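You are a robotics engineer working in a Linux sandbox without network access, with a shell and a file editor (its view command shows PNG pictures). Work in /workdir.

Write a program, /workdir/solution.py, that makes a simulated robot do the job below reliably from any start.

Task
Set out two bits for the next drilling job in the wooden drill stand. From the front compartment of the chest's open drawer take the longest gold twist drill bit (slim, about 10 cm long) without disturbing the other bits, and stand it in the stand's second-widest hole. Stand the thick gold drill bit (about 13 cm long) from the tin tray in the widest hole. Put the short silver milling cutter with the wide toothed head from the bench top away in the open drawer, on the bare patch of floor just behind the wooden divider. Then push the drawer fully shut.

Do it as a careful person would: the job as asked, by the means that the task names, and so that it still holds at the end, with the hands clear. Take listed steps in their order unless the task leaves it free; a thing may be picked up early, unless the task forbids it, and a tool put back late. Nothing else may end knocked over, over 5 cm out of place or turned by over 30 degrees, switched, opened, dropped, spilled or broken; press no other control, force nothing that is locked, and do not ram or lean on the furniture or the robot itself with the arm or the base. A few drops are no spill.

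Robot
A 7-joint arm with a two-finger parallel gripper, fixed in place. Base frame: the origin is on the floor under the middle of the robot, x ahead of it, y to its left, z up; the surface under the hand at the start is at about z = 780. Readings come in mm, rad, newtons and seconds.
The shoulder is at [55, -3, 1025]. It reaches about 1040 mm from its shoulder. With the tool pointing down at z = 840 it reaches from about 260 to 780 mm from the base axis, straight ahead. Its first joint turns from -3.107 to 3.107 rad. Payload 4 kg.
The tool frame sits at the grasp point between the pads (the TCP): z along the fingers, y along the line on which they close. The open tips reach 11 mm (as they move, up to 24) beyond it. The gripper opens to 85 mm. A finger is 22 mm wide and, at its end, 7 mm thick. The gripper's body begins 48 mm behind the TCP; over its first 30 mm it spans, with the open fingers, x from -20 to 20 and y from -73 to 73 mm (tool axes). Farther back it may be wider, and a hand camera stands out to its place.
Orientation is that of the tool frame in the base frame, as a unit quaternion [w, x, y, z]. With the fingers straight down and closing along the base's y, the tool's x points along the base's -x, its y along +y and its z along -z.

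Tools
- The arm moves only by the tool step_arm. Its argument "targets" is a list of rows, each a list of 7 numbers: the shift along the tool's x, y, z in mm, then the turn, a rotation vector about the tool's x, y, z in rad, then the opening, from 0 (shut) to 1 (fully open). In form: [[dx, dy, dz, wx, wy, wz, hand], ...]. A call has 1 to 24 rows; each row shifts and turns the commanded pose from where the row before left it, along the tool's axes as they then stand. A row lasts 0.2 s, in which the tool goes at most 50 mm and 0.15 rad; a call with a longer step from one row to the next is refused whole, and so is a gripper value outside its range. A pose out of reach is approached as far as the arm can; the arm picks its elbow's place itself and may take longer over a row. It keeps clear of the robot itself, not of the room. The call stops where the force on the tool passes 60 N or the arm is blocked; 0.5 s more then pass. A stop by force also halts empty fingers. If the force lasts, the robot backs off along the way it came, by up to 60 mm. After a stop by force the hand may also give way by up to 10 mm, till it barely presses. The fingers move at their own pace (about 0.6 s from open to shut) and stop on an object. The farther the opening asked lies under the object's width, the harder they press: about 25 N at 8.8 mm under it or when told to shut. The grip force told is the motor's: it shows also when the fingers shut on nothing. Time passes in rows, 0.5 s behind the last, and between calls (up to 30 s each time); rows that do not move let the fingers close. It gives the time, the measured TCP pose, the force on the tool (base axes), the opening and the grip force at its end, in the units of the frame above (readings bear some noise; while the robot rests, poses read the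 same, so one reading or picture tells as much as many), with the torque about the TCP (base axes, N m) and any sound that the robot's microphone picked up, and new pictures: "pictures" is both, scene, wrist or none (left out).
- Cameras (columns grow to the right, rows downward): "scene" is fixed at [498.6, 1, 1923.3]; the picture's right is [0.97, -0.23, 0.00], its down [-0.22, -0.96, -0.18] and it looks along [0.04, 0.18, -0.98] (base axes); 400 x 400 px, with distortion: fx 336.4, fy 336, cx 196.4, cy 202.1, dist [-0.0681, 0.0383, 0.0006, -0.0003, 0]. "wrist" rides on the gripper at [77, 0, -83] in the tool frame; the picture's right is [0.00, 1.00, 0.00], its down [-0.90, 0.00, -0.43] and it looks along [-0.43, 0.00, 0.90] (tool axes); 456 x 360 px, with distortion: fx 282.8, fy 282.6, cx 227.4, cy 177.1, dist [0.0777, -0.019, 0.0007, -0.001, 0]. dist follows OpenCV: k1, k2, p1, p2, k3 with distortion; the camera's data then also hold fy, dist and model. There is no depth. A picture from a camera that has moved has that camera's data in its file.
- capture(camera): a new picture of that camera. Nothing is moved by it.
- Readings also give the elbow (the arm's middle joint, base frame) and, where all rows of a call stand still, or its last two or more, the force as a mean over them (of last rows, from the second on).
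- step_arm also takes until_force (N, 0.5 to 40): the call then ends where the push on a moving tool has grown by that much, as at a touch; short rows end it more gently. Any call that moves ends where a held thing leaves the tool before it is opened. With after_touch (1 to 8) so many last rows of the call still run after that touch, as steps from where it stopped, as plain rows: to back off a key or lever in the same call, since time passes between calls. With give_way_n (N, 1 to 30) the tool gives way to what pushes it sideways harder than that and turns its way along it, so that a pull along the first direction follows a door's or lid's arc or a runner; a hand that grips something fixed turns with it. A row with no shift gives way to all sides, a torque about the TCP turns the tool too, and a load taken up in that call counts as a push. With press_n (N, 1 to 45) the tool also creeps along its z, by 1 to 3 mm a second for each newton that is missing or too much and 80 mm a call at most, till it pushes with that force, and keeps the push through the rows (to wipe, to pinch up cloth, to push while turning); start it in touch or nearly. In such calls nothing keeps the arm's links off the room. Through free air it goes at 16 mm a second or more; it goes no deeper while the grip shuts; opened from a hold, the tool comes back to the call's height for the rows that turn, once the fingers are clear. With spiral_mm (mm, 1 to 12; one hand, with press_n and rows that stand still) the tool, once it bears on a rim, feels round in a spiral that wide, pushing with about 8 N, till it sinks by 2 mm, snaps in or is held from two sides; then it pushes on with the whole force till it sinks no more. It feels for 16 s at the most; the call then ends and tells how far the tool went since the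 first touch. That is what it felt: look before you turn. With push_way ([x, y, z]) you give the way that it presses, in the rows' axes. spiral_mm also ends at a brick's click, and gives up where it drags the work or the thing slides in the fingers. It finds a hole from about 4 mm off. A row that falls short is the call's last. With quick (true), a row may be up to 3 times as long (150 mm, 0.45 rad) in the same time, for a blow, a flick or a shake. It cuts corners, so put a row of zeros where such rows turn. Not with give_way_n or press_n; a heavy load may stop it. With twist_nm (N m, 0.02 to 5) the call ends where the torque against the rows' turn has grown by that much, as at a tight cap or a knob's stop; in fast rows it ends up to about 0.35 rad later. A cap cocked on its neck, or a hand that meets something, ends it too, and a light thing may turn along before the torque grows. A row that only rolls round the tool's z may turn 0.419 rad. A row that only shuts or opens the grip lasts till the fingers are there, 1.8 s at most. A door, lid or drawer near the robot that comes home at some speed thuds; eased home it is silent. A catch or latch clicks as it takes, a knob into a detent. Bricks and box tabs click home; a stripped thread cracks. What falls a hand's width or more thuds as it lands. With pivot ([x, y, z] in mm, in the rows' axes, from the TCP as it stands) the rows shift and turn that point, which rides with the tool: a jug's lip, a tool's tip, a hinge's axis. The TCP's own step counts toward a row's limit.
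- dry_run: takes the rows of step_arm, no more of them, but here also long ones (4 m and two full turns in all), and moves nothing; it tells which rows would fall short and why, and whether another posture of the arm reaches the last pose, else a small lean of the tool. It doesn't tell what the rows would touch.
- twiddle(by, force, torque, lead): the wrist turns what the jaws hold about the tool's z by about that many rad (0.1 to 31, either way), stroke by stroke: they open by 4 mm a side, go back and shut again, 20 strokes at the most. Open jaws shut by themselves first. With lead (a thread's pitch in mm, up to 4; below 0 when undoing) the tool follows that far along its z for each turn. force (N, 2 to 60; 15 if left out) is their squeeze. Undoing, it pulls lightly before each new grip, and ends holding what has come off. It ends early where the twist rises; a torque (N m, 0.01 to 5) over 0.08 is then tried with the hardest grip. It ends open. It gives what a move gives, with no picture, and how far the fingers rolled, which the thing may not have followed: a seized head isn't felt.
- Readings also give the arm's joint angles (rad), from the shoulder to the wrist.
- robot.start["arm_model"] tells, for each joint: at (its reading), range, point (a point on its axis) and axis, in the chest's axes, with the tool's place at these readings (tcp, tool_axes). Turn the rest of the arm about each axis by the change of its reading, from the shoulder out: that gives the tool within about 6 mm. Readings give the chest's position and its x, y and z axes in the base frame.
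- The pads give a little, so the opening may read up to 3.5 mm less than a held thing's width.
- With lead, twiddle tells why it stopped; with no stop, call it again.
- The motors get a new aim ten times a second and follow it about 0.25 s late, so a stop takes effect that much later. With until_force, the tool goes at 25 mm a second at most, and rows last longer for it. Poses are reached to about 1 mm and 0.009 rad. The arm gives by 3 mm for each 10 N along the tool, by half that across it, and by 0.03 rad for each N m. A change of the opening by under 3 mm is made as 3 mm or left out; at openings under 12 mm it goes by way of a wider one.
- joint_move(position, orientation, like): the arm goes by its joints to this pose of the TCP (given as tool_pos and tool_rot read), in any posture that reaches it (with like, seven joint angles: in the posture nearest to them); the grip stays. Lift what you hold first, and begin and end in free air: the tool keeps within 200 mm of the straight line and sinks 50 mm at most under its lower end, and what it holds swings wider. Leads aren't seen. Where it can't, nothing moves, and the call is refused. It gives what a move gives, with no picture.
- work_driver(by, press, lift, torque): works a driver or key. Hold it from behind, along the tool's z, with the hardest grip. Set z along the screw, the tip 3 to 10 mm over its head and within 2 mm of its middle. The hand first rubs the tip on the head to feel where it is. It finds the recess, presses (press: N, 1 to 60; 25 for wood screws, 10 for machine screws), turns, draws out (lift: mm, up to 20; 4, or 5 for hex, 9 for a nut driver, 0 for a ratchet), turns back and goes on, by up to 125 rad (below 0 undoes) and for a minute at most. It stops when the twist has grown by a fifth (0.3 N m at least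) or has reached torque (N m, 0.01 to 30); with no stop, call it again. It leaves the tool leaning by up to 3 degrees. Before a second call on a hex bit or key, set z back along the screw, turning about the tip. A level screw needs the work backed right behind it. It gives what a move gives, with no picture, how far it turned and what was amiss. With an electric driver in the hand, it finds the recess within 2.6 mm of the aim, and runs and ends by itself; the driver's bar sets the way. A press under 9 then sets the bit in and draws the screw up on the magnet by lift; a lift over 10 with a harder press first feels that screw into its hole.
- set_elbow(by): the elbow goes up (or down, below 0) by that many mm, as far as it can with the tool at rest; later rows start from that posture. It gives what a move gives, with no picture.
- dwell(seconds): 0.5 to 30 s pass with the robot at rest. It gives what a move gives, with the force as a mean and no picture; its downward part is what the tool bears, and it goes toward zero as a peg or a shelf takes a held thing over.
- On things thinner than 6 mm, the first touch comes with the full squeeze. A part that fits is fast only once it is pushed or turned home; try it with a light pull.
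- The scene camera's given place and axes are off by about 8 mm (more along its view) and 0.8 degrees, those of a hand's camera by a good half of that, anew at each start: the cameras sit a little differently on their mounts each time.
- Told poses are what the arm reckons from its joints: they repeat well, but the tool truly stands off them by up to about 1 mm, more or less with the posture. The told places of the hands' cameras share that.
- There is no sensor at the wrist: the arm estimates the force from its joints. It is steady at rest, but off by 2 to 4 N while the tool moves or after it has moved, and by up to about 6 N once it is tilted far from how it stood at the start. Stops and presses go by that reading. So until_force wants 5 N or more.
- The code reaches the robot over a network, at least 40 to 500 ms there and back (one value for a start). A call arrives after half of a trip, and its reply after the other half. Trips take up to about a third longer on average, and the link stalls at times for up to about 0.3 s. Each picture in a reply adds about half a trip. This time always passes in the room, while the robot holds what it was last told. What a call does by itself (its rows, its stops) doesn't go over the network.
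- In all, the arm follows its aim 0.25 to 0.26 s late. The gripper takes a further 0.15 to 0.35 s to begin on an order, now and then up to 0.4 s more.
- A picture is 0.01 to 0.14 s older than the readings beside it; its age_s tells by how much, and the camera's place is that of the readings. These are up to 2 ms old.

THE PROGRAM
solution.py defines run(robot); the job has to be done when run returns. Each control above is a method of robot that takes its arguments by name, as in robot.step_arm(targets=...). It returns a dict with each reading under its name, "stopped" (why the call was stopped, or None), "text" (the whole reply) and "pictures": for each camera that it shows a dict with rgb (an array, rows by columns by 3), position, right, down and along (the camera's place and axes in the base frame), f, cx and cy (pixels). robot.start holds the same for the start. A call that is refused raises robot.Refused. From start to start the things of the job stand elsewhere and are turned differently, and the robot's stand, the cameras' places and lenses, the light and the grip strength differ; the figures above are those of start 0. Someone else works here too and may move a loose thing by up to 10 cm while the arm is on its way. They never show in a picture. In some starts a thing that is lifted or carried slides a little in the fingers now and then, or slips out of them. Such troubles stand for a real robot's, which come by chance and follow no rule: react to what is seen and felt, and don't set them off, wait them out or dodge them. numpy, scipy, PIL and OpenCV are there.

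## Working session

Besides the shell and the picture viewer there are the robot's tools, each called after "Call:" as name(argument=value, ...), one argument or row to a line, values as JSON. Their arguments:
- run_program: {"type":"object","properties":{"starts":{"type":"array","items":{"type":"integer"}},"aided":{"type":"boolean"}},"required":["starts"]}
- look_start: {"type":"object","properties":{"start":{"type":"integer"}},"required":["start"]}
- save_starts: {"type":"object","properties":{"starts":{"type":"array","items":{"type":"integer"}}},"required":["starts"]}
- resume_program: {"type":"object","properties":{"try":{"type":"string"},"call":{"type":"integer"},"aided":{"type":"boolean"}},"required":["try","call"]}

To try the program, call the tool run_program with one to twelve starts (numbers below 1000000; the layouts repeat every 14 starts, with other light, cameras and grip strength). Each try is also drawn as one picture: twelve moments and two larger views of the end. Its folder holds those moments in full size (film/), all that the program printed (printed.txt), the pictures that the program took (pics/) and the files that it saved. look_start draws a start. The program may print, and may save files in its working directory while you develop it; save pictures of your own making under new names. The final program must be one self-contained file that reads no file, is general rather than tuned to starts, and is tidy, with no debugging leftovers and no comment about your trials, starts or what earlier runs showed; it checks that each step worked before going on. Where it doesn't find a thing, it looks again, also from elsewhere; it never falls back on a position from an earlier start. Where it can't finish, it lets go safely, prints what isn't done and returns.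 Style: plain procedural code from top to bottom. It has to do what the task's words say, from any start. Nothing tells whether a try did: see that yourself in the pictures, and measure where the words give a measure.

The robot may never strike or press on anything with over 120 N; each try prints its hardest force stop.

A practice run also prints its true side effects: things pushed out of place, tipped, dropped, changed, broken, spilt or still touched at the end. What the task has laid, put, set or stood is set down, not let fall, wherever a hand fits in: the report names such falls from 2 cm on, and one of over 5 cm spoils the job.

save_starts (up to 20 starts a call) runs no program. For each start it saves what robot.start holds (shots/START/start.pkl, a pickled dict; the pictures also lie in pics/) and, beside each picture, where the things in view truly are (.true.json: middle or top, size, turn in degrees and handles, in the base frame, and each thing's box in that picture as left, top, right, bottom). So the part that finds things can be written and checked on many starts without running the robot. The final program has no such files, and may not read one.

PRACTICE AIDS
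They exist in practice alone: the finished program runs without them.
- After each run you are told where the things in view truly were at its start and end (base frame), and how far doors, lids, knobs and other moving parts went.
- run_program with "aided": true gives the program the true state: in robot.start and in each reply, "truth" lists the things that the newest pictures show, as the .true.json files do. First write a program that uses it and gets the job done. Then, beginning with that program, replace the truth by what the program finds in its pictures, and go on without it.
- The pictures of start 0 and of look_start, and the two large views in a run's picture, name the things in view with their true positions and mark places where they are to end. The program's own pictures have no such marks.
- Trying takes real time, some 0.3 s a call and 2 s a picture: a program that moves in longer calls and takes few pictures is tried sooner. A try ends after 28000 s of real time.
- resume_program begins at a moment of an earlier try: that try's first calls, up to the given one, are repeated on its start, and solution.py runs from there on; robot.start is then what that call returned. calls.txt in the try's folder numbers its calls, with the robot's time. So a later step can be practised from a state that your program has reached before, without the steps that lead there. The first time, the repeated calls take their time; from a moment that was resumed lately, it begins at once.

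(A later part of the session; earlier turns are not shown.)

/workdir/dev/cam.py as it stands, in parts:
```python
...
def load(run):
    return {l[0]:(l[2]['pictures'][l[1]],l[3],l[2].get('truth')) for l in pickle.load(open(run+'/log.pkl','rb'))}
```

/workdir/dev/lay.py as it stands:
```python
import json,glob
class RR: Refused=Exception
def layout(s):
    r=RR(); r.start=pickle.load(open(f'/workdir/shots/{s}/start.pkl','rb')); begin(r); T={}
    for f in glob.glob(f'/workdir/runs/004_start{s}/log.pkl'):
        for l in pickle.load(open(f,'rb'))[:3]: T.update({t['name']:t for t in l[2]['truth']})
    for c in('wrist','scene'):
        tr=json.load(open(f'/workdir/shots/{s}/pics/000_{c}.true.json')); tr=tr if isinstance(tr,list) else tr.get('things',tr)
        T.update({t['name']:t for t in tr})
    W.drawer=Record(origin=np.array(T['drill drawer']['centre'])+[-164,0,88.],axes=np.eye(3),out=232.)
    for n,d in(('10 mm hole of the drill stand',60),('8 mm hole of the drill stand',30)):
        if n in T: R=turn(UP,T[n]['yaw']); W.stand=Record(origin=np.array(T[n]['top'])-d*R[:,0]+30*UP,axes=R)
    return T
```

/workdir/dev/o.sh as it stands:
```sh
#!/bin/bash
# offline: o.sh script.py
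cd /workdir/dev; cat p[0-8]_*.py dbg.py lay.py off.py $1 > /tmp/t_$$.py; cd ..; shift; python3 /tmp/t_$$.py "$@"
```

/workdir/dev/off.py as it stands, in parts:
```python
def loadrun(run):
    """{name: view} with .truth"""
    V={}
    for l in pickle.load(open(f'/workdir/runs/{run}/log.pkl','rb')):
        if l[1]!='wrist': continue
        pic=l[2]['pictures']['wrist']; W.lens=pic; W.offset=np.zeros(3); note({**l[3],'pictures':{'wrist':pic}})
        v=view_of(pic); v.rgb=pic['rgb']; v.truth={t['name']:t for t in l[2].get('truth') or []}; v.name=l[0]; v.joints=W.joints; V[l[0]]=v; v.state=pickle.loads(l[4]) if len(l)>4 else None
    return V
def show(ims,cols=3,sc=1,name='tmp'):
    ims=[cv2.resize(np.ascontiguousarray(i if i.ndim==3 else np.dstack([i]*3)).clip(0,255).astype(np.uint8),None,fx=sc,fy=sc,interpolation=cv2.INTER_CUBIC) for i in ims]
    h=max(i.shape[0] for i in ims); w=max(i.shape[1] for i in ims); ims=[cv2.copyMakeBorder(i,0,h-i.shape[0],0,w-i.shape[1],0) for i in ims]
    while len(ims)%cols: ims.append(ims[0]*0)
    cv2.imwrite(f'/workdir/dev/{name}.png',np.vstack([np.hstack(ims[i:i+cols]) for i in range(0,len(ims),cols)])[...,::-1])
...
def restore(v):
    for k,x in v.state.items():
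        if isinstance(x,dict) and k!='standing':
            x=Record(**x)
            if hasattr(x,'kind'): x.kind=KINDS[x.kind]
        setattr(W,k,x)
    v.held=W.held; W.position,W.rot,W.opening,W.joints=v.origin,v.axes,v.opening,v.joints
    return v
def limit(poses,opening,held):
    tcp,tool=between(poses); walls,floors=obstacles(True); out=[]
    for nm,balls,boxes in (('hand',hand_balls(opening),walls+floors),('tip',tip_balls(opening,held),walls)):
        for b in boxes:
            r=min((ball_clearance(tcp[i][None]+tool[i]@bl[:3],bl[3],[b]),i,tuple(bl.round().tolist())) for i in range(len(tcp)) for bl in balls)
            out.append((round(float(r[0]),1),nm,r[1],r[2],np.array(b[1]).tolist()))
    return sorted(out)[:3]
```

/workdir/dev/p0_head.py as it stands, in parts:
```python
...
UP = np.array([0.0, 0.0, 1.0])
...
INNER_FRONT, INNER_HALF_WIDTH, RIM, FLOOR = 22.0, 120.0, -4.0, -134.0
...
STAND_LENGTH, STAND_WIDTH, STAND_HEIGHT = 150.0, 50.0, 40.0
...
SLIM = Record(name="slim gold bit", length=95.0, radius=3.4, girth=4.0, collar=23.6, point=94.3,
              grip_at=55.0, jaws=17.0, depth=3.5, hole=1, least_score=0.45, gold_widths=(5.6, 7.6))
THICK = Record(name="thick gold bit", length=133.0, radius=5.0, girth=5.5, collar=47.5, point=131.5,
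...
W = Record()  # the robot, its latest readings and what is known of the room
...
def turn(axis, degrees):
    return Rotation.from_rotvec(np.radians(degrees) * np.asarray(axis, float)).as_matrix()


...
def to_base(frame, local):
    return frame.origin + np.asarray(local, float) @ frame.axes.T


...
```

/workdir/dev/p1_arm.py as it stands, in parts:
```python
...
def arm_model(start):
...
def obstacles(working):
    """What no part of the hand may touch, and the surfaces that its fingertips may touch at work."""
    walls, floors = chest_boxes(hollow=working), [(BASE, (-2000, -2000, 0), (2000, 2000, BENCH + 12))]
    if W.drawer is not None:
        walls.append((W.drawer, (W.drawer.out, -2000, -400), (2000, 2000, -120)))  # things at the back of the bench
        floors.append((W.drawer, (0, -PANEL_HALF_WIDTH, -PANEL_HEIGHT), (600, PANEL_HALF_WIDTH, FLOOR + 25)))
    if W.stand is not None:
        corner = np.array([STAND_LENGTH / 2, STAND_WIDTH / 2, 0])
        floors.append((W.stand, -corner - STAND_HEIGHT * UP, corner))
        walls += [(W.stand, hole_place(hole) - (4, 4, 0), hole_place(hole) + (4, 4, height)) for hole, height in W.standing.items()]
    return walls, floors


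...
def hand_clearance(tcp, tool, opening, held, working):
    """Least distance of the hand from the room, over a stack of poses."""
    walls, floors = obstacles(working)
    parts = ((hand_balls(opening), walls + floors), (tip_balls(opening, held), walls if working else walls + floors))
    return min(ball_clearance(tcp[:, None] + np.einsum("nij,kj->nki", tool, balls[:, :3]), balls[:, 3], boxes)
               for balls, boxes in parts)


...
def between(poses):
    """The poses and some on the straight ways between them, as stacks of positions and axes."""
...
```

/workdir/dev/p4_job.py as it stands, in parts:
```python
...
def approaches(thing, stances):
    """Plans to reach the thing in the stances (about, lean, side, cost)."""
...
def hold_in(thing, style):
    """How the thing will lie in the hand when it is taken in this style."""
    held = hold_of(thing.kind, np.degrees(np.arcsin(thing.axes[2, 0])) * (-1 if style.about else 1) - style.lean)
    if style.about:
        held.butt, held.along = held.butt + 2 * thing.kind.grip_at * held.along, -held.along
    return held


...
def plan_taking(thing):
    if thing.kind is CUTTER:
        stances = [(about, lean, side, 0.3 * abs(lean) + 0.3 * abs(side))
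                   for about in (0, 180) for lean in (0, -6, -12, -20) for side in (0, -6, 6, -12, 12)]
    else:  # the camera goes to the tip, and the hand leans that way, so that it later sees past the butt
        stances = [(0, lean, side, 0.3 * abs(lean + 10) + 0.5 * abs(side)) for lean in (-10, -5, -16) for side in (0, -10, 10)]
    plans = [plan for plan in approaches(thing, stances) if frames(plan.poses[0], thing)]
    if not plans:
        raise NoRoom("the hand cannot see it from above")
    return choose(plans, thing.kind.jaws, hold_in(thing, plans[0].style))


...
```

```bash
cd /workdir; python3 - <<'E'
p='dev/p1_arm.py'; s=open(p).read()
s=s.replace("        floors.append((W.stand, -corner - STAND_HEIGHT * UP, corner))","        walls.append((W.stand, -corner - STAND_HEIGHT * UP, corner))")
open(p,'w').write(s)
E
grep -n "recognise\|DROP\|Trying" runs/031_start{2,3,7}/debug.txt | cut -c1-150 | head -40
cat > dev/t.py <<'E'
V=loadrun('031_start2')
W.arm=arm_model(pickle.load(open('/workdir/shots/0/start.pkl','rb')))
v=restore([v for n,v in V.items() if 'drawer_view' in n][-1])
thing=Record(kind=SLIM,origin=to_base(W.drawer,(84,85,FLOOR+9)),axes=turn(UP,-17))
for about in (0,180):
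  for lean in (-10,-16,-22,10):
    out=[]
    for side in (-25,-20,-15,-10,0,10,15,20,25):
        plans=approaches(thing,[(about,lean,side,0)]); held=hold_in(thing,plans[0].style)
        r=max(hand_clearance(*between(p.poses),17,held,True) for p in plans); out.append(round(r))
    print(about,lean,out)
p=approaches(thing,[(0,-10,10,0)])[0]; print(limit(p.poses[-1:]*2,17,hold_in(thing,p.style)))
p=approaches(thing,[(0,-10,-10,0)])[0]; print(limit(p.poses[-1:]*2,17,hold_in(thing,p.style)))
show([v.rgb],1,2)
E
dev/o.sh t.py
```

```text
runs/031_start2/debug.txt:6:   30 recognise slim gold bit 0.67 [ 556.83  262.19 1015.  ]
runs/031_start2/debug.txt:10:   37 recognise slim gold bit 0.63 [ 555.49  260.7  1015.  ]
runs/031_start2/debug.txt:18:DROP slim gold bit [560.6, 251.0, 1059.7] [[558.0, 286.0, 1014.0]]
runs/031_start2/debug.txt:20:Trying again: the slim gold bit slipped out.
runs/031_start2/debug.txt:23:   72 recognise slim gold bit 0.75 [ 559.08  286.03 1015.  ]
runs/031_start2/debug.txt:26:Trying again: the arm has no room there.
runs/031_start2/debug.txt:27:   80 recognise slim gold bit 0.17 [199.24 -58.85 785.4 ]
runs/031_start2/debug.txt:28:   86 recognise slim gold bit 0.21 [200.5  186.31 785.4 ]
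runs/031_start2/debug.txt:29:   91 recognise slim gold bit 0.09 [334.2  504.17 785.4 ]
runs/031_start2/debug.txt:30:  101 recognise slim gold bit 0.17 [ 200.35 -269.16  785.4 ]
runs/031_start2/debug.txt:31:  105 recognise slim gold bit 0.68 [ 586.78 -117.37  785.4 ]
runs/031_start2/debug.txt:33:  105 recognise slim gold bit 0.23 [ 587.02 -152.93  785.4 ]
runs/031_start2/debug.txt:34:  115 recognise slim gold bit 0.24 [200.45 405.73 785.4 ]
runs/031_start2/debug.txt:35:  120 recognise slim gold bit 0.43 [ 593.63 -151.32  785.4 ]
runs/031_start2/debug.txt:36:  127 recognise slim gold bit 0.41 [ 590.13 -114.31  785.4 ]
runs/031_start2/debug.txt:37:  134 recognise slim gold bit 0.19 [191.71 535.49 785.4 ]
runs/031_start2/debug.txt:38:  138 recognise slim gold bit 0.74 [ 558.15  286.39 1015.  ]
runs/031_start2/debug.txt:41:Trying again: the arm has no room there.
runs/031_start2/debug.txt:42:  146 recognise slim gold bit 0.19 [200.59 340.71 785.4 ]
runs/031_start3/debug.txt:6:   32 recognise slim gold bit 0.64 [ 553.27  315.67 1015.  ]
runs/031_start3/debug.txt:10:   40 recognise slim gold bit 0.67 [ 554.01  315.   1015.  ]
runs/031_start3/debug.txt:18:DROP slim gold bit [558.3, 290.3, 1122.4] [[554.0, 334.0, 1014.0]]
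runs/031_start3/debug.txt:20:Trying again: the slim gold bit slipped out.
runs/031_start3/debug.txt:23:   76 recognise slim gold bit 0.76 [ 574.17  330.2  1015.  ]
runs/031_start3/debug.txt:26:Trying again: the arm has no room there.
runs/031_start3/debug.txt:27:   83 recognise slim gold bit 0.2 [187.52 -38.85 785.4 ]
runs/031_start3/debug.txt:28:   88 recognise slim gold bit 0.22 [186.08 201.24 785.4 ]
runs/031_start3/debug.txt:29:   93 recognise slim gold bit 0.07 [392.28 574.6  785.4 ]
runs/031_start3/debug.txt:30:  101 recognise slim gold bit 0.17 [ 197.98 -209.21  785.4 ]
runs/031_start3/debug.txt:31:  106 recognise slim gold bit 0.64 [587.25 -98.3  785.4 ]
runs/031_start3/debug.txt:33:  106 recognise slim gold bit 0.15 [582.53 -23.4  785.4 ]
runs/031_start3/debug.txt:34:  117 recognise slim gold bit 0.23 [198.06 464.05 785.4 ]
runs/031_start3/debug.txt:35:  122 recognise slim gold bit 0.44 [584.72 -71.63 785.4 ]
runs/031_start3/debug.txt:36:  129 recognise slim gold bit 0.49 [587.06 -96.88 785.4 ]
runs/031_start3/debug.txt:38:  129 recognise slim gold bit 0.23 [183.14 -71.87 785.4 ]
runs/031_start3/debug.txt:39:  137 recognise slim gold bit 0.42 [705.11 378.39 785.4 ]
runs/031_start3/debug.txt:40:  142 recognise slim gold bit 0.75 [ 573.2   330.46 1015.  ]
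runs/031_start3/debug.txt:43:Trying again: the arm has no room there.
runs/031_start3/debug.txt:44:  148 recognise slim gold bit 0.19 [197.73   7.25 785.4 ]
runs/031_start7/debug.txt:6:   34 recognise slim gold bit 0.66 [ 553.35  212.64 1015.  ]
0 -10 [-41, -32, -24, -16, -13, -8, 1, 7, 3]
0 -16 [-37, -31, -22, -16, -15, -5, 2, 5, 1]
0 -22 [-39, -58, -52, -44, -29, -13, -6, -3, -1]
0 10 [-39, -43, -35, -26, -16, -16, -19, -18, -19]
180 -10 [-10, -13, -12, -15, -16, -26, -35, -43, -39]
180 -16 [-24, -19, -15, -16, -17, -29, -37, -45, -37]
180 -22 [-36, -33, -29, -25, -18, -31, -40, -43, -35]
180 10 [-20, -15, -12, -9, -13, -16, -24, -32, -41]
[(-7.7, 'hand', 0, (-7.0, -55.0, -72.0, 11.0), [0.0, 120.0, -142.0]), (12.6, 'tip', 0, (-54.0, 0.0, 31.0, 4.0), [0.0, -130.5, -142.0]), (12.9, 'hand', 0, (7.0, 26.0, -27.0, 12.0), [0.0, -130.5, -142.0])]
[(-15.9, 'hand', 0, (7.0, -40.0, -50.0, 12.0), [0.0, 120.0, -142.0]), (12.0, 'tip', 0, (-4.0, -14.0, -4.0, 8.0), [0.0, 120.0, -142.0]), (12.6, 'tip', 0, (-54.0, 0.0, 31.0, 4.0), [0.0, -130.5, -142.0])]
```

View /workdir/dev/tmp.png

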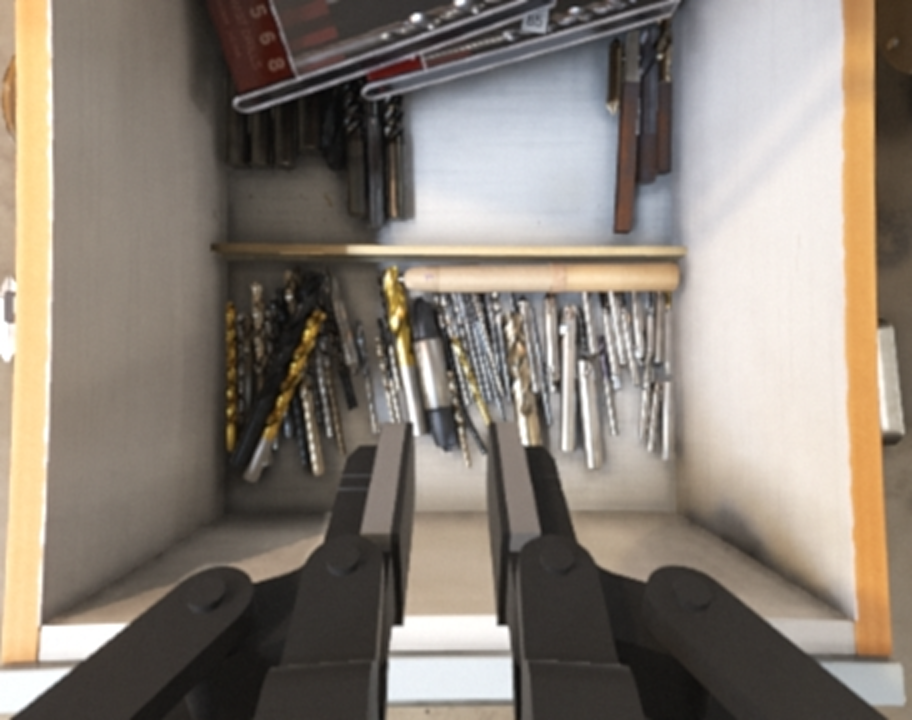

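```bash
cd /workdir; python3 - <<'E'
p='dev/p4_job.py'; s=open(p).read()
s=s.replace("for lean in (-10, -5, -16) for side in (0, -10, 10)]","for lean in (-10, -7, -16) for side in (0, -10, 10, -15, 15, -20, 20)]")
open(p,'w').write(s)
p='dev/p0_head.py'; s=open(p).read()
s=s.replace("gold_widths=(5.6, 7.6)","gold_widths=(5.1, 7.6)")
open(p,'w').write(s)
E
dev/build.sh p0_head.py p1_arm.py p2_see.py p3_find.py p4_job.py dbg.py
```

```text
1554 ../solution.py
```

Call:
run_program(
  starts=[200,201,202,203,204,205,206,207],
)

```text
start 200: the program ran to its end; ended at 295 s after 119 calls; force stops 0; side effects: none; picture: runs/032_start200/film.png
truly, at the start (base frame, mm): 6.8 mm twist drill bit middle [556.0, 261.0, 1015.0], turned -42.0 degrees; 8 mm hole of the drill stand top [351.0, 463.0, 790.0], turned 173.0 degrees; used 10 mm twist drill bit middle [584.0, -112.0, 789.0], turned -84.0 degrees; 10 mm hole of the drill stand top [321.0, 467.0, 790.0], turned 173.0 degrees; T-slot mill middle [417.0, 162.0, 788.0], turned -113.0 degrees; drill drawer middle [639.0, 200.0, 1051.0], slid to 232.0 (shut 0.0, open 285.0); 9 mm twist drill bit middle [573.0, 289.0, 1015.0], turned -22.0 degrees; 4.5 mm twist drill bit middle [568.0, 316.0, 1007.0], turned 1.0 degrees; 5.5 mm twist drill bit middle [569.0, 300.0, 1008.0], turned 4.0 degrees; 5.5 mm twist drill bit middle [570.0, 278.0, 1008.0], turned 9.0 degrees; corner rounding mill middle [568.0, 209.0, 1012.0], turned 11.0 degrees; end mill middle [580.0, 225.0, 1010.0], turned 10.0 degrees; centre drill middle [597.0, 260.0, 1010.0], turned 11.0 degrees; 5 mm twist drill bit middle [411.0, 456.0, 833.0], turned 121.0 degrees; wooden tube middle [618.0, 178.0, 1016.0], turned 34.0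 degrees
truly, at the end (base frame, mm): 6.8 mm twist drill bit middle [352.0, 469.0, 837.0], turned -174.0 degrees; 8 mm hole of the drill stand top [353.0, 469.0, 790.0], turned 171.0 degrees; used 10 mm twist drill bit middle [324.0, 473.0, 856.0], turned 171.0 degrees; 10 mm hole of the drill stand top [324.0, 473.0, 790.0], turned 171.0 degrees; drill drawer middle [871.0, 200.0, 1051.0], slid to 0.0 (shut 0.0, open 285.0); hand tool drawer middle [871.0, 200.0, 1198.0], slid to 0.0 (shut 0.0, open 285.0); ear defenders middle [900.0, 200.0, 1346.0], turned -75.0 degrees; odds and ends drawer middle [869.0, 200.0, 874.0], slid to 0.0 (shut 0.0, open 285.0); centre punch middle [600.0, 70.0, 785.0], turned -22.0 degrees; left eye shield middle [754.0, -173.0, 995.0], turned to -0.0 degrees (shut 0.0, open 95.0); digital caliper middle [620.0, 495.0, 784.0], turned -90.0 degrees
truly, parts that move: drill drawer slides from 0 (shut) to 285 (open) mm: 232 at the start, -0 to 232 on the way, 0 at the end; caliper slider slides from 0 (shut) to 140 (open) mm: 0 at the start, 0 to 0 on the way, 0 at the end; 3-7 mm drill case lid turns from 0 (shut) to 150 (open) degrees: -0 at the start, -0 to -0 on the way, -0 at the end; left eye shield turns from 0 (shut) to 95 (open) degrees: -0 at the start, -0 to -0 on the way, -0 at the end; left tool rest slides from 0 (shut) to 14 (open) mm: 0 at the start, 0 to 0 on the way, 0 at the end; left tool rest knob turns from 0 (shut) to 90 (open) degrees: 0 at the start, 0 to 0 on the way, 0 at the end; parts scale tare button slides from 0 (shut) to 2 (open) mm: -0 at the start, -0 to -0 on the way, -0 at the end; 3-8 mm drill case lid turns from 0 (shut) to 150 (open) degrees: -0 at the start, -0 to -0 on the way, -0 at the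 end
Done.

start 201: the program ran to its end; ended at 274 s after 122 calls; force stops 0; side effects: none; picture: runs/032_start201/film.png
truly, at the start (base frame, mm): 6.8 mm twist drill bit middle [556.0, 311.0, 1015.0], turned -42.0 degrees; 8 mm hole of the drill stand top [367.0, 515.0, 790.0], turned 167.0 degrees; used 10 mm twist drill bit middle [584.0, -62.0, 789.0], turned -84.0 degrees; 10 mm hole of the drill stand top [338.0, 521.0, 790.0], turned 167.0 degrees; T-slot mill middle [355.0, 193.0, 788.0], turned -115.0 degrees; drill drawer middle [639.0, 250.0, 1051.0], slid to 232.0 (shut 0.0, open 285.0); 3.5 mm twist drill bit middle [566.0, 315.0, 1007.0], turned 10.0 degrees; centre drill middle [597.0, 310.0, 1010.0], turned 11.0 degrees; 5.5 mm twist drill bit middle [570.0, 329.0, 1008.0], turned 9.0 degrees; 9 mm twist drill bit middle [573.0, 339.0, 1015.0], turned -22.0 degrees; 5.5 mm twist drill bit middle [569.0, 350.0, 1008.0], turned 4.0 degrees; 4.5 mm twist drill bit middle [568.0, 366.0, 1007.0], turned 1.0 degrees; used 6.5 mm twist drill bit middle [522.0, -50.0, 787.0], turned -88.0 degrees; 4 mm twist drill bit middle [536.0, -40.0, 786.0], turned -87.0 degrees
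truly, at the end (base frame, mm): 6.8 mm twist drill bit middle [366.0, 512.0, 837.0], turned -108.0 degrees; 8 mm hole of the drill stand top [366.0, 513.0, 790.0], turned 168.0 degrees; used 10 mm twist drill bit middle [337.0, 520.0, 856.0], turned 173.0 degrees; 10 mm hole of the drill stand top [337.0, 520.0, 790.0], turned 168.0 degrees; drill drawer middle [871.0, 250.0, 1051.0], slid to 0.0 (shut 0.0, open 285.0); hand tool drawer middle [871.0, 250.0, 1198.0], slid to 0.0 (shut 0.0, open 285.0); ear defenders middle [900.0, 250.0, 1346.0], turned -75.0 degrees; odds and ends drawer middle [869.0, 250.0, 874.0], slid to 0.0 (shut 0.0, open 285.0); centre punch middle [600.0, 120.0, 785.0], turned -22.0 degrees; 5 mm twist drill bit middle [425.0, 501.0, 833.0], turned 113.0 degrees; left eye shield middle [754.0, -123.0, 995.0], turned to -0.0 degrees (shut 0.0, open 95.0); digital caliper middle [619.0, 545.0, 784.0], turned -90.0 degrees
truly, parts that move: drill drawer slides from 0 (shut) to 285 (open) mm: 232 at the start, -0 to 232 on the way, 0 at the end; caliper slider slides from 0 (shut) to 140 (open) mm: 0 at the start, 0 to 0 on the way, 0 at the end; left eye shield turns from 0 (shut) to 95 (open) degrees: -0 at the start, -0 to -0 on the way, -0 at the end; left tool rest slides from 0 (shut) to 14 (open) mm: 0 at the start, 0 to 0 on the way, 0 at the end; left tool rest knob turns from 0 (shut) to 90 (open) degrees: 0 at the start, 0 to 0 on the way, 0 at the end; grinder switch turns from -7 (shut) to 7 (open) degrees: -7 at the start, -7 to -7 on the way, -7 at the end; parts scale tare button slides from 0 (shut) to 2 (open) mm: -0 at the start, -0 to -0 on the way, -0 at the end; hand tool drawer slides from 0 (shut) to 285 (open) mm: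 0 at the start, 0 to 0 on the way, 0 at the end
Done.

start 202: the program ran to its end; ended at 208 s after 85 calls; force stops 0; side effects: none; picture: runs/032_start202/film.png
truly, at the start (base frame, mm): 6.8 mm twist drill bit middle [556.0, 211.0, 1015.0], turned -42.0 degrees; 8 mm hole of the drill stand top [360.0, 418.0, 790.0], turned 169.0 degrees; used 10 mm twist drill bit middle [584.0, -162.0, 789.0], turned -84.0 degrees; 10 mm hole of the drill stand top [330.0, 423.0, 790.0], turned 169.0 degrees; T-slot mill middle [409.0, 100.0, 788.0], turned 100.0 degrees; drill drawer back compartment top [672.0, 122.0, 1005.0], turned -90.0 degrees; drill drawer middle [639.0, 150.0, 1051.0], slid to 232.0 (shut 0.0, open 285.0); 9 mm twist drill bit middle [573.0, 239.0, 1015.0], turned -22.0 degrees; 5.5 mm twist drill bit middle [569.0, 250.0, 1008.0], turned 4.0 degrees; 5.5 mm twist drill bit middle [570.0, 228.0, 1008.0], turned 9.0 degrees; roughing end mill middle [692.0, 200.0, 1010.0], turned 1.0 degrees; roughing end mill middle [688.0, 179.0, 1010.0], turned 1.0 degrees; reamer middle [700.0, 191.0, 1009.0], turned -179.0 degrees; 5 mm twist drill bit middle [419.0, 406.0, 833.0], turned 117.0 degrees; 8 mm twist drill bit middle [731.0, 167.0, 1046.0], turned -71.0 degrees; 4 mm twist drill bit middle [448.0, 400.0, 827.0], turned -12.0 degrees
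truly, at the end (base frame, mm): 6.8 mm twist drill bit middle [362.0, 423.0, 837.0], turned 74.0 degrees; 8 mm hole of the drill stand top [362.0, 421.0, 790.0], turned 167.0 degrees; used 10 mm twist drill bit middle [587.0, -162.0, 789.0], turned -85.0 degrees; 10 mm hole of the drill stand top [332.0, 428.0, 790.0], turned 167.0 degrees; T-slot mill middle [409.0, 100.0, 788.0], turned 100.0 degrees; drill drawer middle [639.0, 150.0, 1051.0], slid to 232.0 (shut 0.0, open 285.0); left eye shield middle [754.0, -223.0, 995.0], turned to -0.0 degrees (shut 0.0, open 95.0); used 8 mm twist drill bit middle [554.0, -156.0, 788.0], turned -86.0 degrees; tin tray middle [558.0, -150.0, 789.0], turned -85.0 degrees; 4 mm twist drill bit middle [538.0, -140.0, 786.0], turned -87.0 degrees; used 6.5 mm twist drill bit middle [524.0, -150.0, 787.0], turned -88.0 degrees; left tool rest middle [767.0, -231.0, 906.0], slid to 0.0 (shut 0.0, open 14.0); left tool rest knob middle [770.0, -266.0, 880.0], turned to 0.0 degrees (shut 0.0, open 90.0); centre punch middle [600.0, 20.0, 785.0], turned -22.0 degrees; cut-off bolt middle [499.0, -348.0, 785.0], turned -70.0 degrees; cut-off axle rod middle [455.0, -350.0, 786.0], turned -87.0 degrees
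truly, parts that move: drill drawer slides from 0 (shut) to 285 (open) mm: 232 at the start, 232 to 232 on the way, 232 at the end; parts scale tare button slides from 0 (shut) to 2 (open) mm: -0 at the start, -0 to -0 on the way, -0 at the end; caliper slider slides from 0 (shut) to 140 (open) mm: 0 at the start, 0 to 0 on the way, 0 at the end; 3-8 mm drill case lid turns from 0 (shut) to 150 (open) degrees: -0 at the start, -0 to -0 on the way, -0 at the end; hand tool drawer slides from 0 (shut) to 285 (open) mm: 0 at the start, 0 to 0 on the way, 0 at the end; left eye shield turns from 0 (shut) to 95 (open) degrees: -0 at the start, -0 to -0 on the way, -0 at the end; left tool rest slides from 0 (shut) to 14 (open) mm: 0 at the start, 0 to 0 on the way, 0 at the end; left tool rest knob turns from 0 (shut) to 90 (open) degrees: 0 at the start, 0 to 0 on the way, 0 at the end
n: the arm has no room there.
Trying again: the arm has no room there.
Trying again: the arm has no room there.
Trying again: the arm has no room there.
Trying again: the arm has no room there.
Trying again: the arm has no room there.
Trying again: the arm has no room there.
Stopped because no try with the thick gold bit worked. Not done: stand the thick bit, put the cutter away, shut the drawer.

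start 203: the program ran to its end; ended at 284 s after 121 calls; force stops 0; side effects: none; picture: runs/032_start203/film.png
truly, at the start (base frame, mm): 6.8 mm twist drill bit middle [556.0, 211.0, 1015.0], turned -42.0 degrees; 8 mm hole of the drill stand top [368.0, 350.0, 790.0], turned -90.0 degrees; used 10 mm twist drill bit middle [584.0, -162.0, 789.0], turned -84.0 degrees; 10 mm hole of the drill stand top [368.0, 320.0, 790.0], turned -90.0 degrees; T-slot mill middle [309.0, 73.0, 788.0], turned 85.0 degrees; drill drawer middle [639.0, 150.0, 1051.0], slid to 232.0 (shut 0.0, open 285.0); 3 mm twist drill bit middle [555.0, 183.0, 1006.0], turned 11.0 degrees; 3.5 mm twist drill bit middle [566.0, 200.0, 1007.0], turned 11.0 degrees; 3.5 mm twist drill bit middle [566.0, 215.0, 1007.0], turned 10.0 degrees; corner rounding mill middle [568.0, 159.0, 1012.0], turned 11.0 degrees; 9 mm twist drill bit middle [573.0, 239.0, 1015.0], turned -22.0 degrees; 5.5 mm twist drill bit middle [568.0, 234.0, 1008.0], turned 9.0 degrees; 5.5 mm twist drill bit middle [570.0, 228.0, 1008.0], turned 9.0 degrees; 3.5 mm twist drill bit middle [570.0, 219.0, 1007.0], turned 9.0 degrees; 5.5 mm twist drill bit middle [569.0, 250.0, 1008.0], turned 4.0 degrees; 4.5 mm twist drill bit middle [568.0, 266.0, 1007.0], turned 1.0 degrees
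truly, at the end (base frame, mm): used 10 mm twist drill bit middle [371.0, 321.0, 856.0], turned -87.0 degrees; 10 mm hole of the drill stand top [371.0, 321.0, 790.0], turned -89.0 degrees; drill drawer middle [871.0, 150.0, 1051.0], slid to 0.0 (shut 0.0, open 285.0); hand tool drawer middle [871.0, 150.0, 1198.0], slid to 0.0 (shut 0.0, open 285.0); ear defenders middle [900.0, 150.0, 1346.0], turned -75.0 degrees; odds and ends drawer middle [869.0, 150.0, 874.0], slid to 0.0 (shut 0.0, open 285.0); centre punch middle [600.0, 20.0, 785.0], turned -22.0 degrees; left eye shield middle [754.0, -223.0, 995.0], turned to -0.0 degrees (shut 0.0, open 95.0); digital caliper middle [620.0, 445.0, 784.0], turned -90.0 degrees
truly, parts that move: drill drawer slides from 0 (shut) to 285 (open) mm: 232 at the start, -0 to 232 on the way, 0 at the end; left eye shield turns from 0 (shut) to 95 (open) degrees: -0 at the start, -0 to -0 on the way, -0 at the end; left tool rest slides from 0 (shut) to 14 (open) mm: 0 at the start, 0 to 0 on the way, 0 at the end; left tool rest knob turns from 0 (shut) to 90 (open) degrees: 0 at the start, 0 to 0 on the way, 0 at the end; caliper slider slides from 0 (shut) to 140 (open) mm: 0 at the start, 0 to 0 on the way, 0 at the end; 3-7 mm drill case lid turns from 0 (shut) to 150 (open) degrees: -0 at the start, -0 to -0 on the way, -0 at the end; 3-8 mm drill case lid turns from 0 (shut) to 150 (open) degrees: -0 at the start, -0 to -0 on the way, -0 at the end; hand tool drawer slides from 0 (shut) to 285 (open) mm: 0 at the start, 0 to 0 on the way, 0 at the end
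Done.

start 204: the program ran to its end; ended at 248 s after 121 calls; force stops 0; side effects: none; picture: runs/032_start204/film.png
truly, at the start (base frame, mm): 6.8 mm twist drill bit middle [606.0, 211.0, 1015.0], turned -42.0 degrees; 8 mm hole of the drill stand top [418.0, 384.0, 790.0], turned -150.0 degrees; used 10 mm twist drill bit middle [634.0, -162.0, 789.0], turned -84.0 degrees; 10 mm hole of the drill stand top [392.0, 369.0, 790.0], turned -150.0 degrees; T-slot mill middle [422.0, 94.0, 788.0], turned 25.0 degrees; drill drawer middle [689.0, 150.0, 1051.0], slid to 232.0 (shut 0.0, open 285.0); 3 mm twist drill bit middle [594.0, 145.0, 1009.0], turned 11.0 degrees; 3 mm twist drill bit middle [605.0, 183.0, 1006.0], turned 11.0 degrees; corner rounding mill middle [618.0, 159.0, 1012.0], turned 11.0 degrees; 3.5 mm twist drill bit middle [616.0, 199.0, 1007.0], turned 11.0 degrees; 3.5 mm twist drill bit middle [616.0, 215.0, 1007.0], turned 10.0 degrees; 9 mm twist drill bit middle [623.0, 239.0, 1015.0], turned -22.0 degrees; 3.5 mm twist drill bit middle [620.0, 219.0, 1007.0], turned 9.0 degrees; 5.5 mm twist drill bit middle [618.0, 234.0, 1008.0], turned 9.0 degrees; 5.5 mm twist drill bit middle [620.0, 228.0, 1008.0], turned 9.0 degrees; end mill middle [630.0, 175.0, 1010.0], turned 10.0 degrees
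truly, at the end (base frame, mm): 6.8 mm twist drill bit middle [420.0, 388.0, 837.0], turned 174.0 degrees; 8 mm hole of the drill stand top [421.0, 387.0, 790.0], turned -150.0 degrees; used 10 mm twist drill bit middle [395.0, 372.0, 856.0], turned -154.0 degrees; 10 mm hole of the drill stand top [395.0, 372.0, 790.0], turned -150.0 degrees; drill drawer middle [921.0, 150.0, 1051.0], slid to 0.0 (shut 0.0, open 285.0); hand tool drawer middle [921.0, 150.0, 1198.0], slid to 0.0 (shut 0.0, open 285.0); ear defenders middle [950.0, 150.0, 1346.0], turned -75.0 degrees; odds and ends drawer middle [919.0, 150.0, 874.0], slid to 0.0 (shut 0.0, open 285.0); centre punch middle [650.0, 20.0, 785.0], turned -22.0 degrees; left eye shield middle [804.0, -223.0, 995.0], turned to -0.0 degrees (shut 0.0, open 95.0); digital caliper middle [670.0, 445.0, 784.0], turned -90.0 degrees
truly, parts that move: drill drawer slides from 0 (shut) to 285 (open) mm: 232 at the start, -0 to 232 on the way, 0 at the end; parts scale tare button slides from 0 (shut) to 2 (open) mm: -0 at the start, -0 to -0 on the way, -0 at the end; caliper slider slides from 0 (shut) to 140 (open) mm: 0 at the start, 0 to 0 on the way, 0 at the end; left eye shield turns from 0 (shut) to 95 (open) degrees: -0 at the start, -0 to -0 on the way, -0 at the end; left tool rest slides from 0 (shut) to 14 (open) mm: 0 at the start, 0 to 0 on the way, 0 at the end; left tool rest knob turns from 0 (shut) to 90 (open) degrees: 0 at the start, 0 to 0 on the way, 0 at the end; 3-7 mm drill case lid turns from 0 (shut) to 150 (open) degrees: -0 at the start, -0 to -0 on the way, -0 at the end; 3-8 mm drill case lid turns from 0 (shut) to 150 (open) degrees: -0 at the start, -0 to -0 on the way, -0 at the end
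Done.

start 205: the program ran to its end; ended at 265 s after 128 calls; force stops 0; side effects: none; picture: runs/032_start205/film.png
truly, at the start (base frame, mm): 6.8 mm twist drill bit middle [556.0, 311.0, 1015.0], turned -42.0 degrees; 8 mm hole of the drill stand top [398.0, 528.0, 790.0], turned 73.0 degrees; used 10 mm twist drill bit middle [584.0, -62.0, 789.0], turned -84.0 degrees; 10 mm hole of the drill stand top [407.0, 556.0, 790.0], turned 73.0 degrees; T-slot mill middle [393.0, 190.0, 788.0], turned -23.0 degrees; drill drawer back compartment top [672.0, 222.0, 1005.0], turned -90.0 degrees; drill drawer middle [639.0, 250.0, 1051.0], slid to 232.0 (shut 0.0, open 285.0); 3 mm twist drill bit middle [544.0, 245.0, 1009.0], turned 11.0 degrees; stub drill bit middle [560.0, 212.0, 1013.0], turned 7.0 degrees; 4 mm twist drill bit middle [558.0, 236.0, 1010.0], turned 22.0 degrees; spotting drill middle [548.0, 176.0, 1009.0], turned 4.0 degrees; 3 mm twist drill bit middle [555.0, 283.0, 1006.0], turned 11.0 degrees; corner rounding mill middle [568.0, 259.0, 1012.0], turned 11.0 degrees; reamer middle [566.0, 228.0, 1008.0], turned 15.0 degrees; spotting drill middle [567.0, 187.0, 1009.0], turned -1.0 degrees; 3 mm twist drill bit middle [567.0, 282.0, 1006.0], turned 11.0 degrees
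truly, at the end (base frame, mm): 6.8 mm twist drill bit middle [397.0, 526.0, 837.0], turned -139.0 degrees; 8 mm hole of the drill stand top [398.0, 526.0, 790.0], turned 72.0 degrees; used 10 mm twist drill bit middle [408.0, 555.0, 856.0], turned -136.0 degrees; 10 mm hole of the drill stand top [408.0, 555.0, 790.0], turned 72.0 degrees; drill drawer middle [871.0, 250.0, 1051.0], slid to 0.0 (shut 0.0, open 285.0); hand tool drawer middle [871.0, 250.0, 1198.0], slid to 0.0 (shut 0.0, open 285.0); ear defenders middle [900.0, 250.0, 1346.0], turned -75.0 degrees; odds and ends drawer middle [869.0, 250.0, 874.0], slid to 0.0 (shut 0.0, open 285.0); centre punch middle [600.0, 120.0, 785.0], turned -22.0 degrees; left eye shield middle [754.0, -123.0, 995.0], turned to -0.0 degrees (shut 0.0, open 95.0); digital caliper middle [620.0, 545.0, 784.0], turned -90.0 degrees
truly, parts that move: drill drawer slides from 0 (shut) to 285 (open) mm: 232 at the start, -0 to 232 on the way, 0 at the end; caliper slider slides from 0 (shut) to 140 (open) mm: 0 at the start, 0 to 0 on the way, 0 at the end; left eye shield turns from 0 (shut) to 95 (open) degrees: -0 at the start, -0 to -0 on the way, -0 at the end; left tool rest slides from 0 (shut) to 14 (open) mm: 0 at the start, 0 to 0 on the way, 0 at the end; left tool rest knob turns from 0 (shut) to 90 (open) degrees: 0 at the start, 0 to 0 on the way, 0 at the end; parts scale tare button slides from 0 (shut) to 2 (open) mm: -0 at the start, -0 to -0 on the way, -0 at the end; hand tool drawer slides from 0 (shut) to 285 (open) mm: 0 at the start, 0 to 0 on the way, 0 at the end; odds and ends drawer slides from 0 (shut) to 285 (open) mm: 0 at the start, 0 to 0 on the way, 0 at the end
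Done.

start 206: the program ran to its end; ended at 201 s after 90 calls; force stops 0; side effects: none; picture: runs/032_start206/film.png
truly, at the start (base frame, mm): 6.8 mm twist drill bit middle [556.0, 161.0, 1015.0], turned -42.0 degrees; 8 mm hole of the drill stand top [380.0, 320.0, 790.0], turned -90.0 degrees; used 10 mm twist drill bit middle [584.0, -212.0, 789.0], turned -84.0 degrees; 10 mm hole of the drill stand top [380.0, 290.0, 790.0], turned -90.0 degrees; T-slot mill middle [348.0, 51.0, 788.0], turned -97.0 degrees; drill drawer middle [639.0, 100.0, 1051.0], slid to 232.0 (shut 0.0, open 285.0); 9 mm twist drill bit middle [573.0, 189.0, 1015.0], turned -22.0 degrees; 5.5 mm twist drill bit middle [570.0, 178.0, 1008.0], turned 9.0 degrees; centre drill middle [597.0, 160.0, 1010.0], turned 11.0 degrees; corner rounding mill middle [568.0, 109.0, 1012.0], turned 11.0 degrees; end mill middle [580.0, 125.0, 1010.0], turned 10.0 degrees; 5 mm twist drill bit middle [380.0, 380.0, 833.0], turned -142.0 degrees; 4 mm twist drill bit middle [380.0, 410.0, 827.0], turned 89.0 degrees; wooden tube middle [618.0, 78.0, 1016.0], turned 34.0 degrees; drill stand middle [380.0, 350.0, 800.0], turned -90.0 degrees; roughing end mill middle [692.0, 150.0, 1010.0], turned 1.0 degrees
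truly, at the end (base frame, mm): 8 mm hole of the drill stand top [379.0, 317.0, 790.0], turned -90.0 degrees; used 10 mm twist drill bit middle [585.0, -212.0, 789.0], turned -84.0 degrees; 10 mm hole of the drill stand top [378.0, 287.0, 790.0], turned -90.0 degrees; T-slot mill middle [348.0, 51.0, 788.0], turned -97.0 degrees; drill drawer middle [639.0, 100.0, 1051.0], slid to 232.0 (shut 0.0, open 285.0); left eye shield middle [754.0, -273.0, 995.0], turned to -0.0 degrees (shut 0.0, open 95.0); used 8 mm twist drill bit middle [553.0, -206.0, 788.0], turned -86.0 degrees; tin tray middle [555.0, -200.0, 789.0], turned -86.0 degrees; 4 mm twist drill bit middle [536.0, -190.0, 786.0], turned -87.0 degrees; used 6.5 mm twist drill bit middle [522.0, -200.0, 787.0], turned -88.0 degrees; left tool rest middle [767.0, -281.0, 906.0], slid to 0.0 (shut 0.0, open 14.0); left tool rest knob middle [770.0, -316.0, 880.0], turned to 0.0 degrees (shut 0.0, open 90.0); centre punch middle [600.0, -30.0, 785.0], turned -22.0 degrees; cut-off bolt middle [499.0, -398.0, 785.0], turned -70.0 degrees; wooden tube middle [618.0, 78.0, 1016.0], turned 33.0 degrees; cut-off axle rod middle [455.0, -400.0, 786.0], turned -87.0 degrees
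truly, parts that move: drill drawer slides from 0 (shut) to 285 (open) mm: 232 at the start, 232 to 232 on the way, 232 at the end; parts scale tare button slides from 0 (shut) to 2 (open) mm: -0 at the start, -0 to -0 on the way, -0 at the end; caliper slider slides from 0 (shut) to 140 (open) mm: 0 at the start, 0 to 0 on the way, 0 at the end; 3-8 mm drill case lid turns from 0 (shut) to 150 (open) degrees: -0 at the start, -0 to -0 on the way, -0 at the end; left eye shield turns from 0 (shut) to 95 (open) degrees: -0 at the start, -0 to -0 on the way, -0 at the end; left tool rest slides from 0 (shut) to 14 (open) mm: 0 at the start, 0 to 0 on the way, 0 at the end; left tool rest knob turns from 0 (shut) to 90 (open) degrees: 0 at the start, 0 to 0 on the way, 0 at the end
n: the arm has no room there.
Trying again: the arm has no room there.
Trying again: the arm has no room there.
Trying again: the arm has no room there.
Trying again: the arm has no room there.
Trying again: the arm has no room there.
Trying again: the arm has no room there.
Stopped because no try with the thick gold bit worked. Not done: stand the thick bit, put the cutter away, shut the drawer.

start 207: the program ran to its end; ended at 290 s after 126 calls; force stops 0; side effects: none; picture: runs/032_start207/film.png
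truly, at the start (base frame, mm): 8 mm hole of the drill stand top [430.0, 370.0, 790.0], turned -90.0 degrees; used 10 mm twist drill bit middle [634.0, -162.0, 789.0], turned -84.0 degrees; 10 mm hole of the drill stand top [430.0, 340.0, 790.0], turned -90.0 degrees; T-slot mill middle [480.0, 85.0, 788.0], turned -121.0 degrees; drill drawer back compartment top [722.0, 122.0, 1005.0], turned -90.0 degrees; drill drawer middle [689.0, 150.0, 1051.0], slid to 232.0 (shut 0.0, open 285.0); spotting drill middle [617.0, 87.0, 1009.0], turned -1.0 degrees; stub drill bit middle [610.0, 112.0, 1013.0], turned 7.0 degrees; countersink middle [648.0, 37.0, 1008.0], turned -1.0 degrees; thread tap middle [642.0, 65.0, 1007.0], turned 9.0 degrees; centre drill middle [649.0, 49.0, 1007.0], turned 5.0 degrees; centre drill middle [636.0, 96.0, 1008.0], turned 2.0 degrees; countersink middle [650.0, 75.0, 1007.0], turned 7.0 degrees; wooden cap middle [668.0, 62.0, 1017.0], turned 34.0 degrees; corner rounding mill middle [618.0, 159.0, 1012.0], turned 11.0 degrees; end mill middle [630.0, 175.0, 1010.0], turned 10.0 degrees
truly, at the end (base frame, mm): 6.8 mm twist drill bit middle [431.0, 372.0, 837.0], turned 134.0 degrees; 8 mm hole of the drill stand top [432.0, 371.0, 790.0], turned -89.0 degrees; used 10 mm twist drill bit middle [432.0, 341.0, 856.0], turned -96.0 degrees; 10 mm hole of the drill stand top [432.0, 341.0, 790.0], turned -89.0 degrees; drill drawer middle [921.0, 150.0, 1051.0], slid to 0.0 (shut 0.0, open 285.0); hand tool drawer middle [921.0, 150.0, 1198.0], slid to 0.0 (shut 0.0, open 285.0); ear defenders middle [950.0, 150.0, 1346.0], turned -75.0 degrees; odds and ends drawer middle [919.0, 150.0, 874.0], slid to 0.0 (shut 0.0, open 285.0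); centre punch middle [650.0, 20.0, 785.0], turned -22.0 degrees; left eye shield middle [804.0, -223.0, 995.0], turned to -0.0 degrees (shut 0.0, open 95.0); digital caliper middle [670.0, 445.0, 784.0], turned -90.0 degrees
truly, parts that move: drill drawer slides from 0 (shut) to 285 (open) mm: 232 at the start, -0 to 232 on the way, 0 at the end; parts scale tare button slides from 0 (shut) to 2 (open) mm: -0 at the start, -0 to -0 on the way, -0 at the end; caliper slider slides from 0 (shut) to 140 (open) mm: 0 at the start, 0 to 0 on the way, 0 at the end; left eye shield turns from 0 (shut) to 95 (open) degrees: -0 at the start, -0 to -0 on the way, -0 at the end; left tool rest slides from 0 (shut) to 14 (open) mm: 0 at the start, 0 to 0 on the way, 0 at the end; hand tool drawer slides from 0 (shut) to 285 (open) mm: 0 at the start, 0 to 0 on the way, 0 at the end; odds and ends drawer slides from 0 (shut) to 285 (open) mm: 0 at the start, 0 to 0 on the way, 0 at the end
Done.
```

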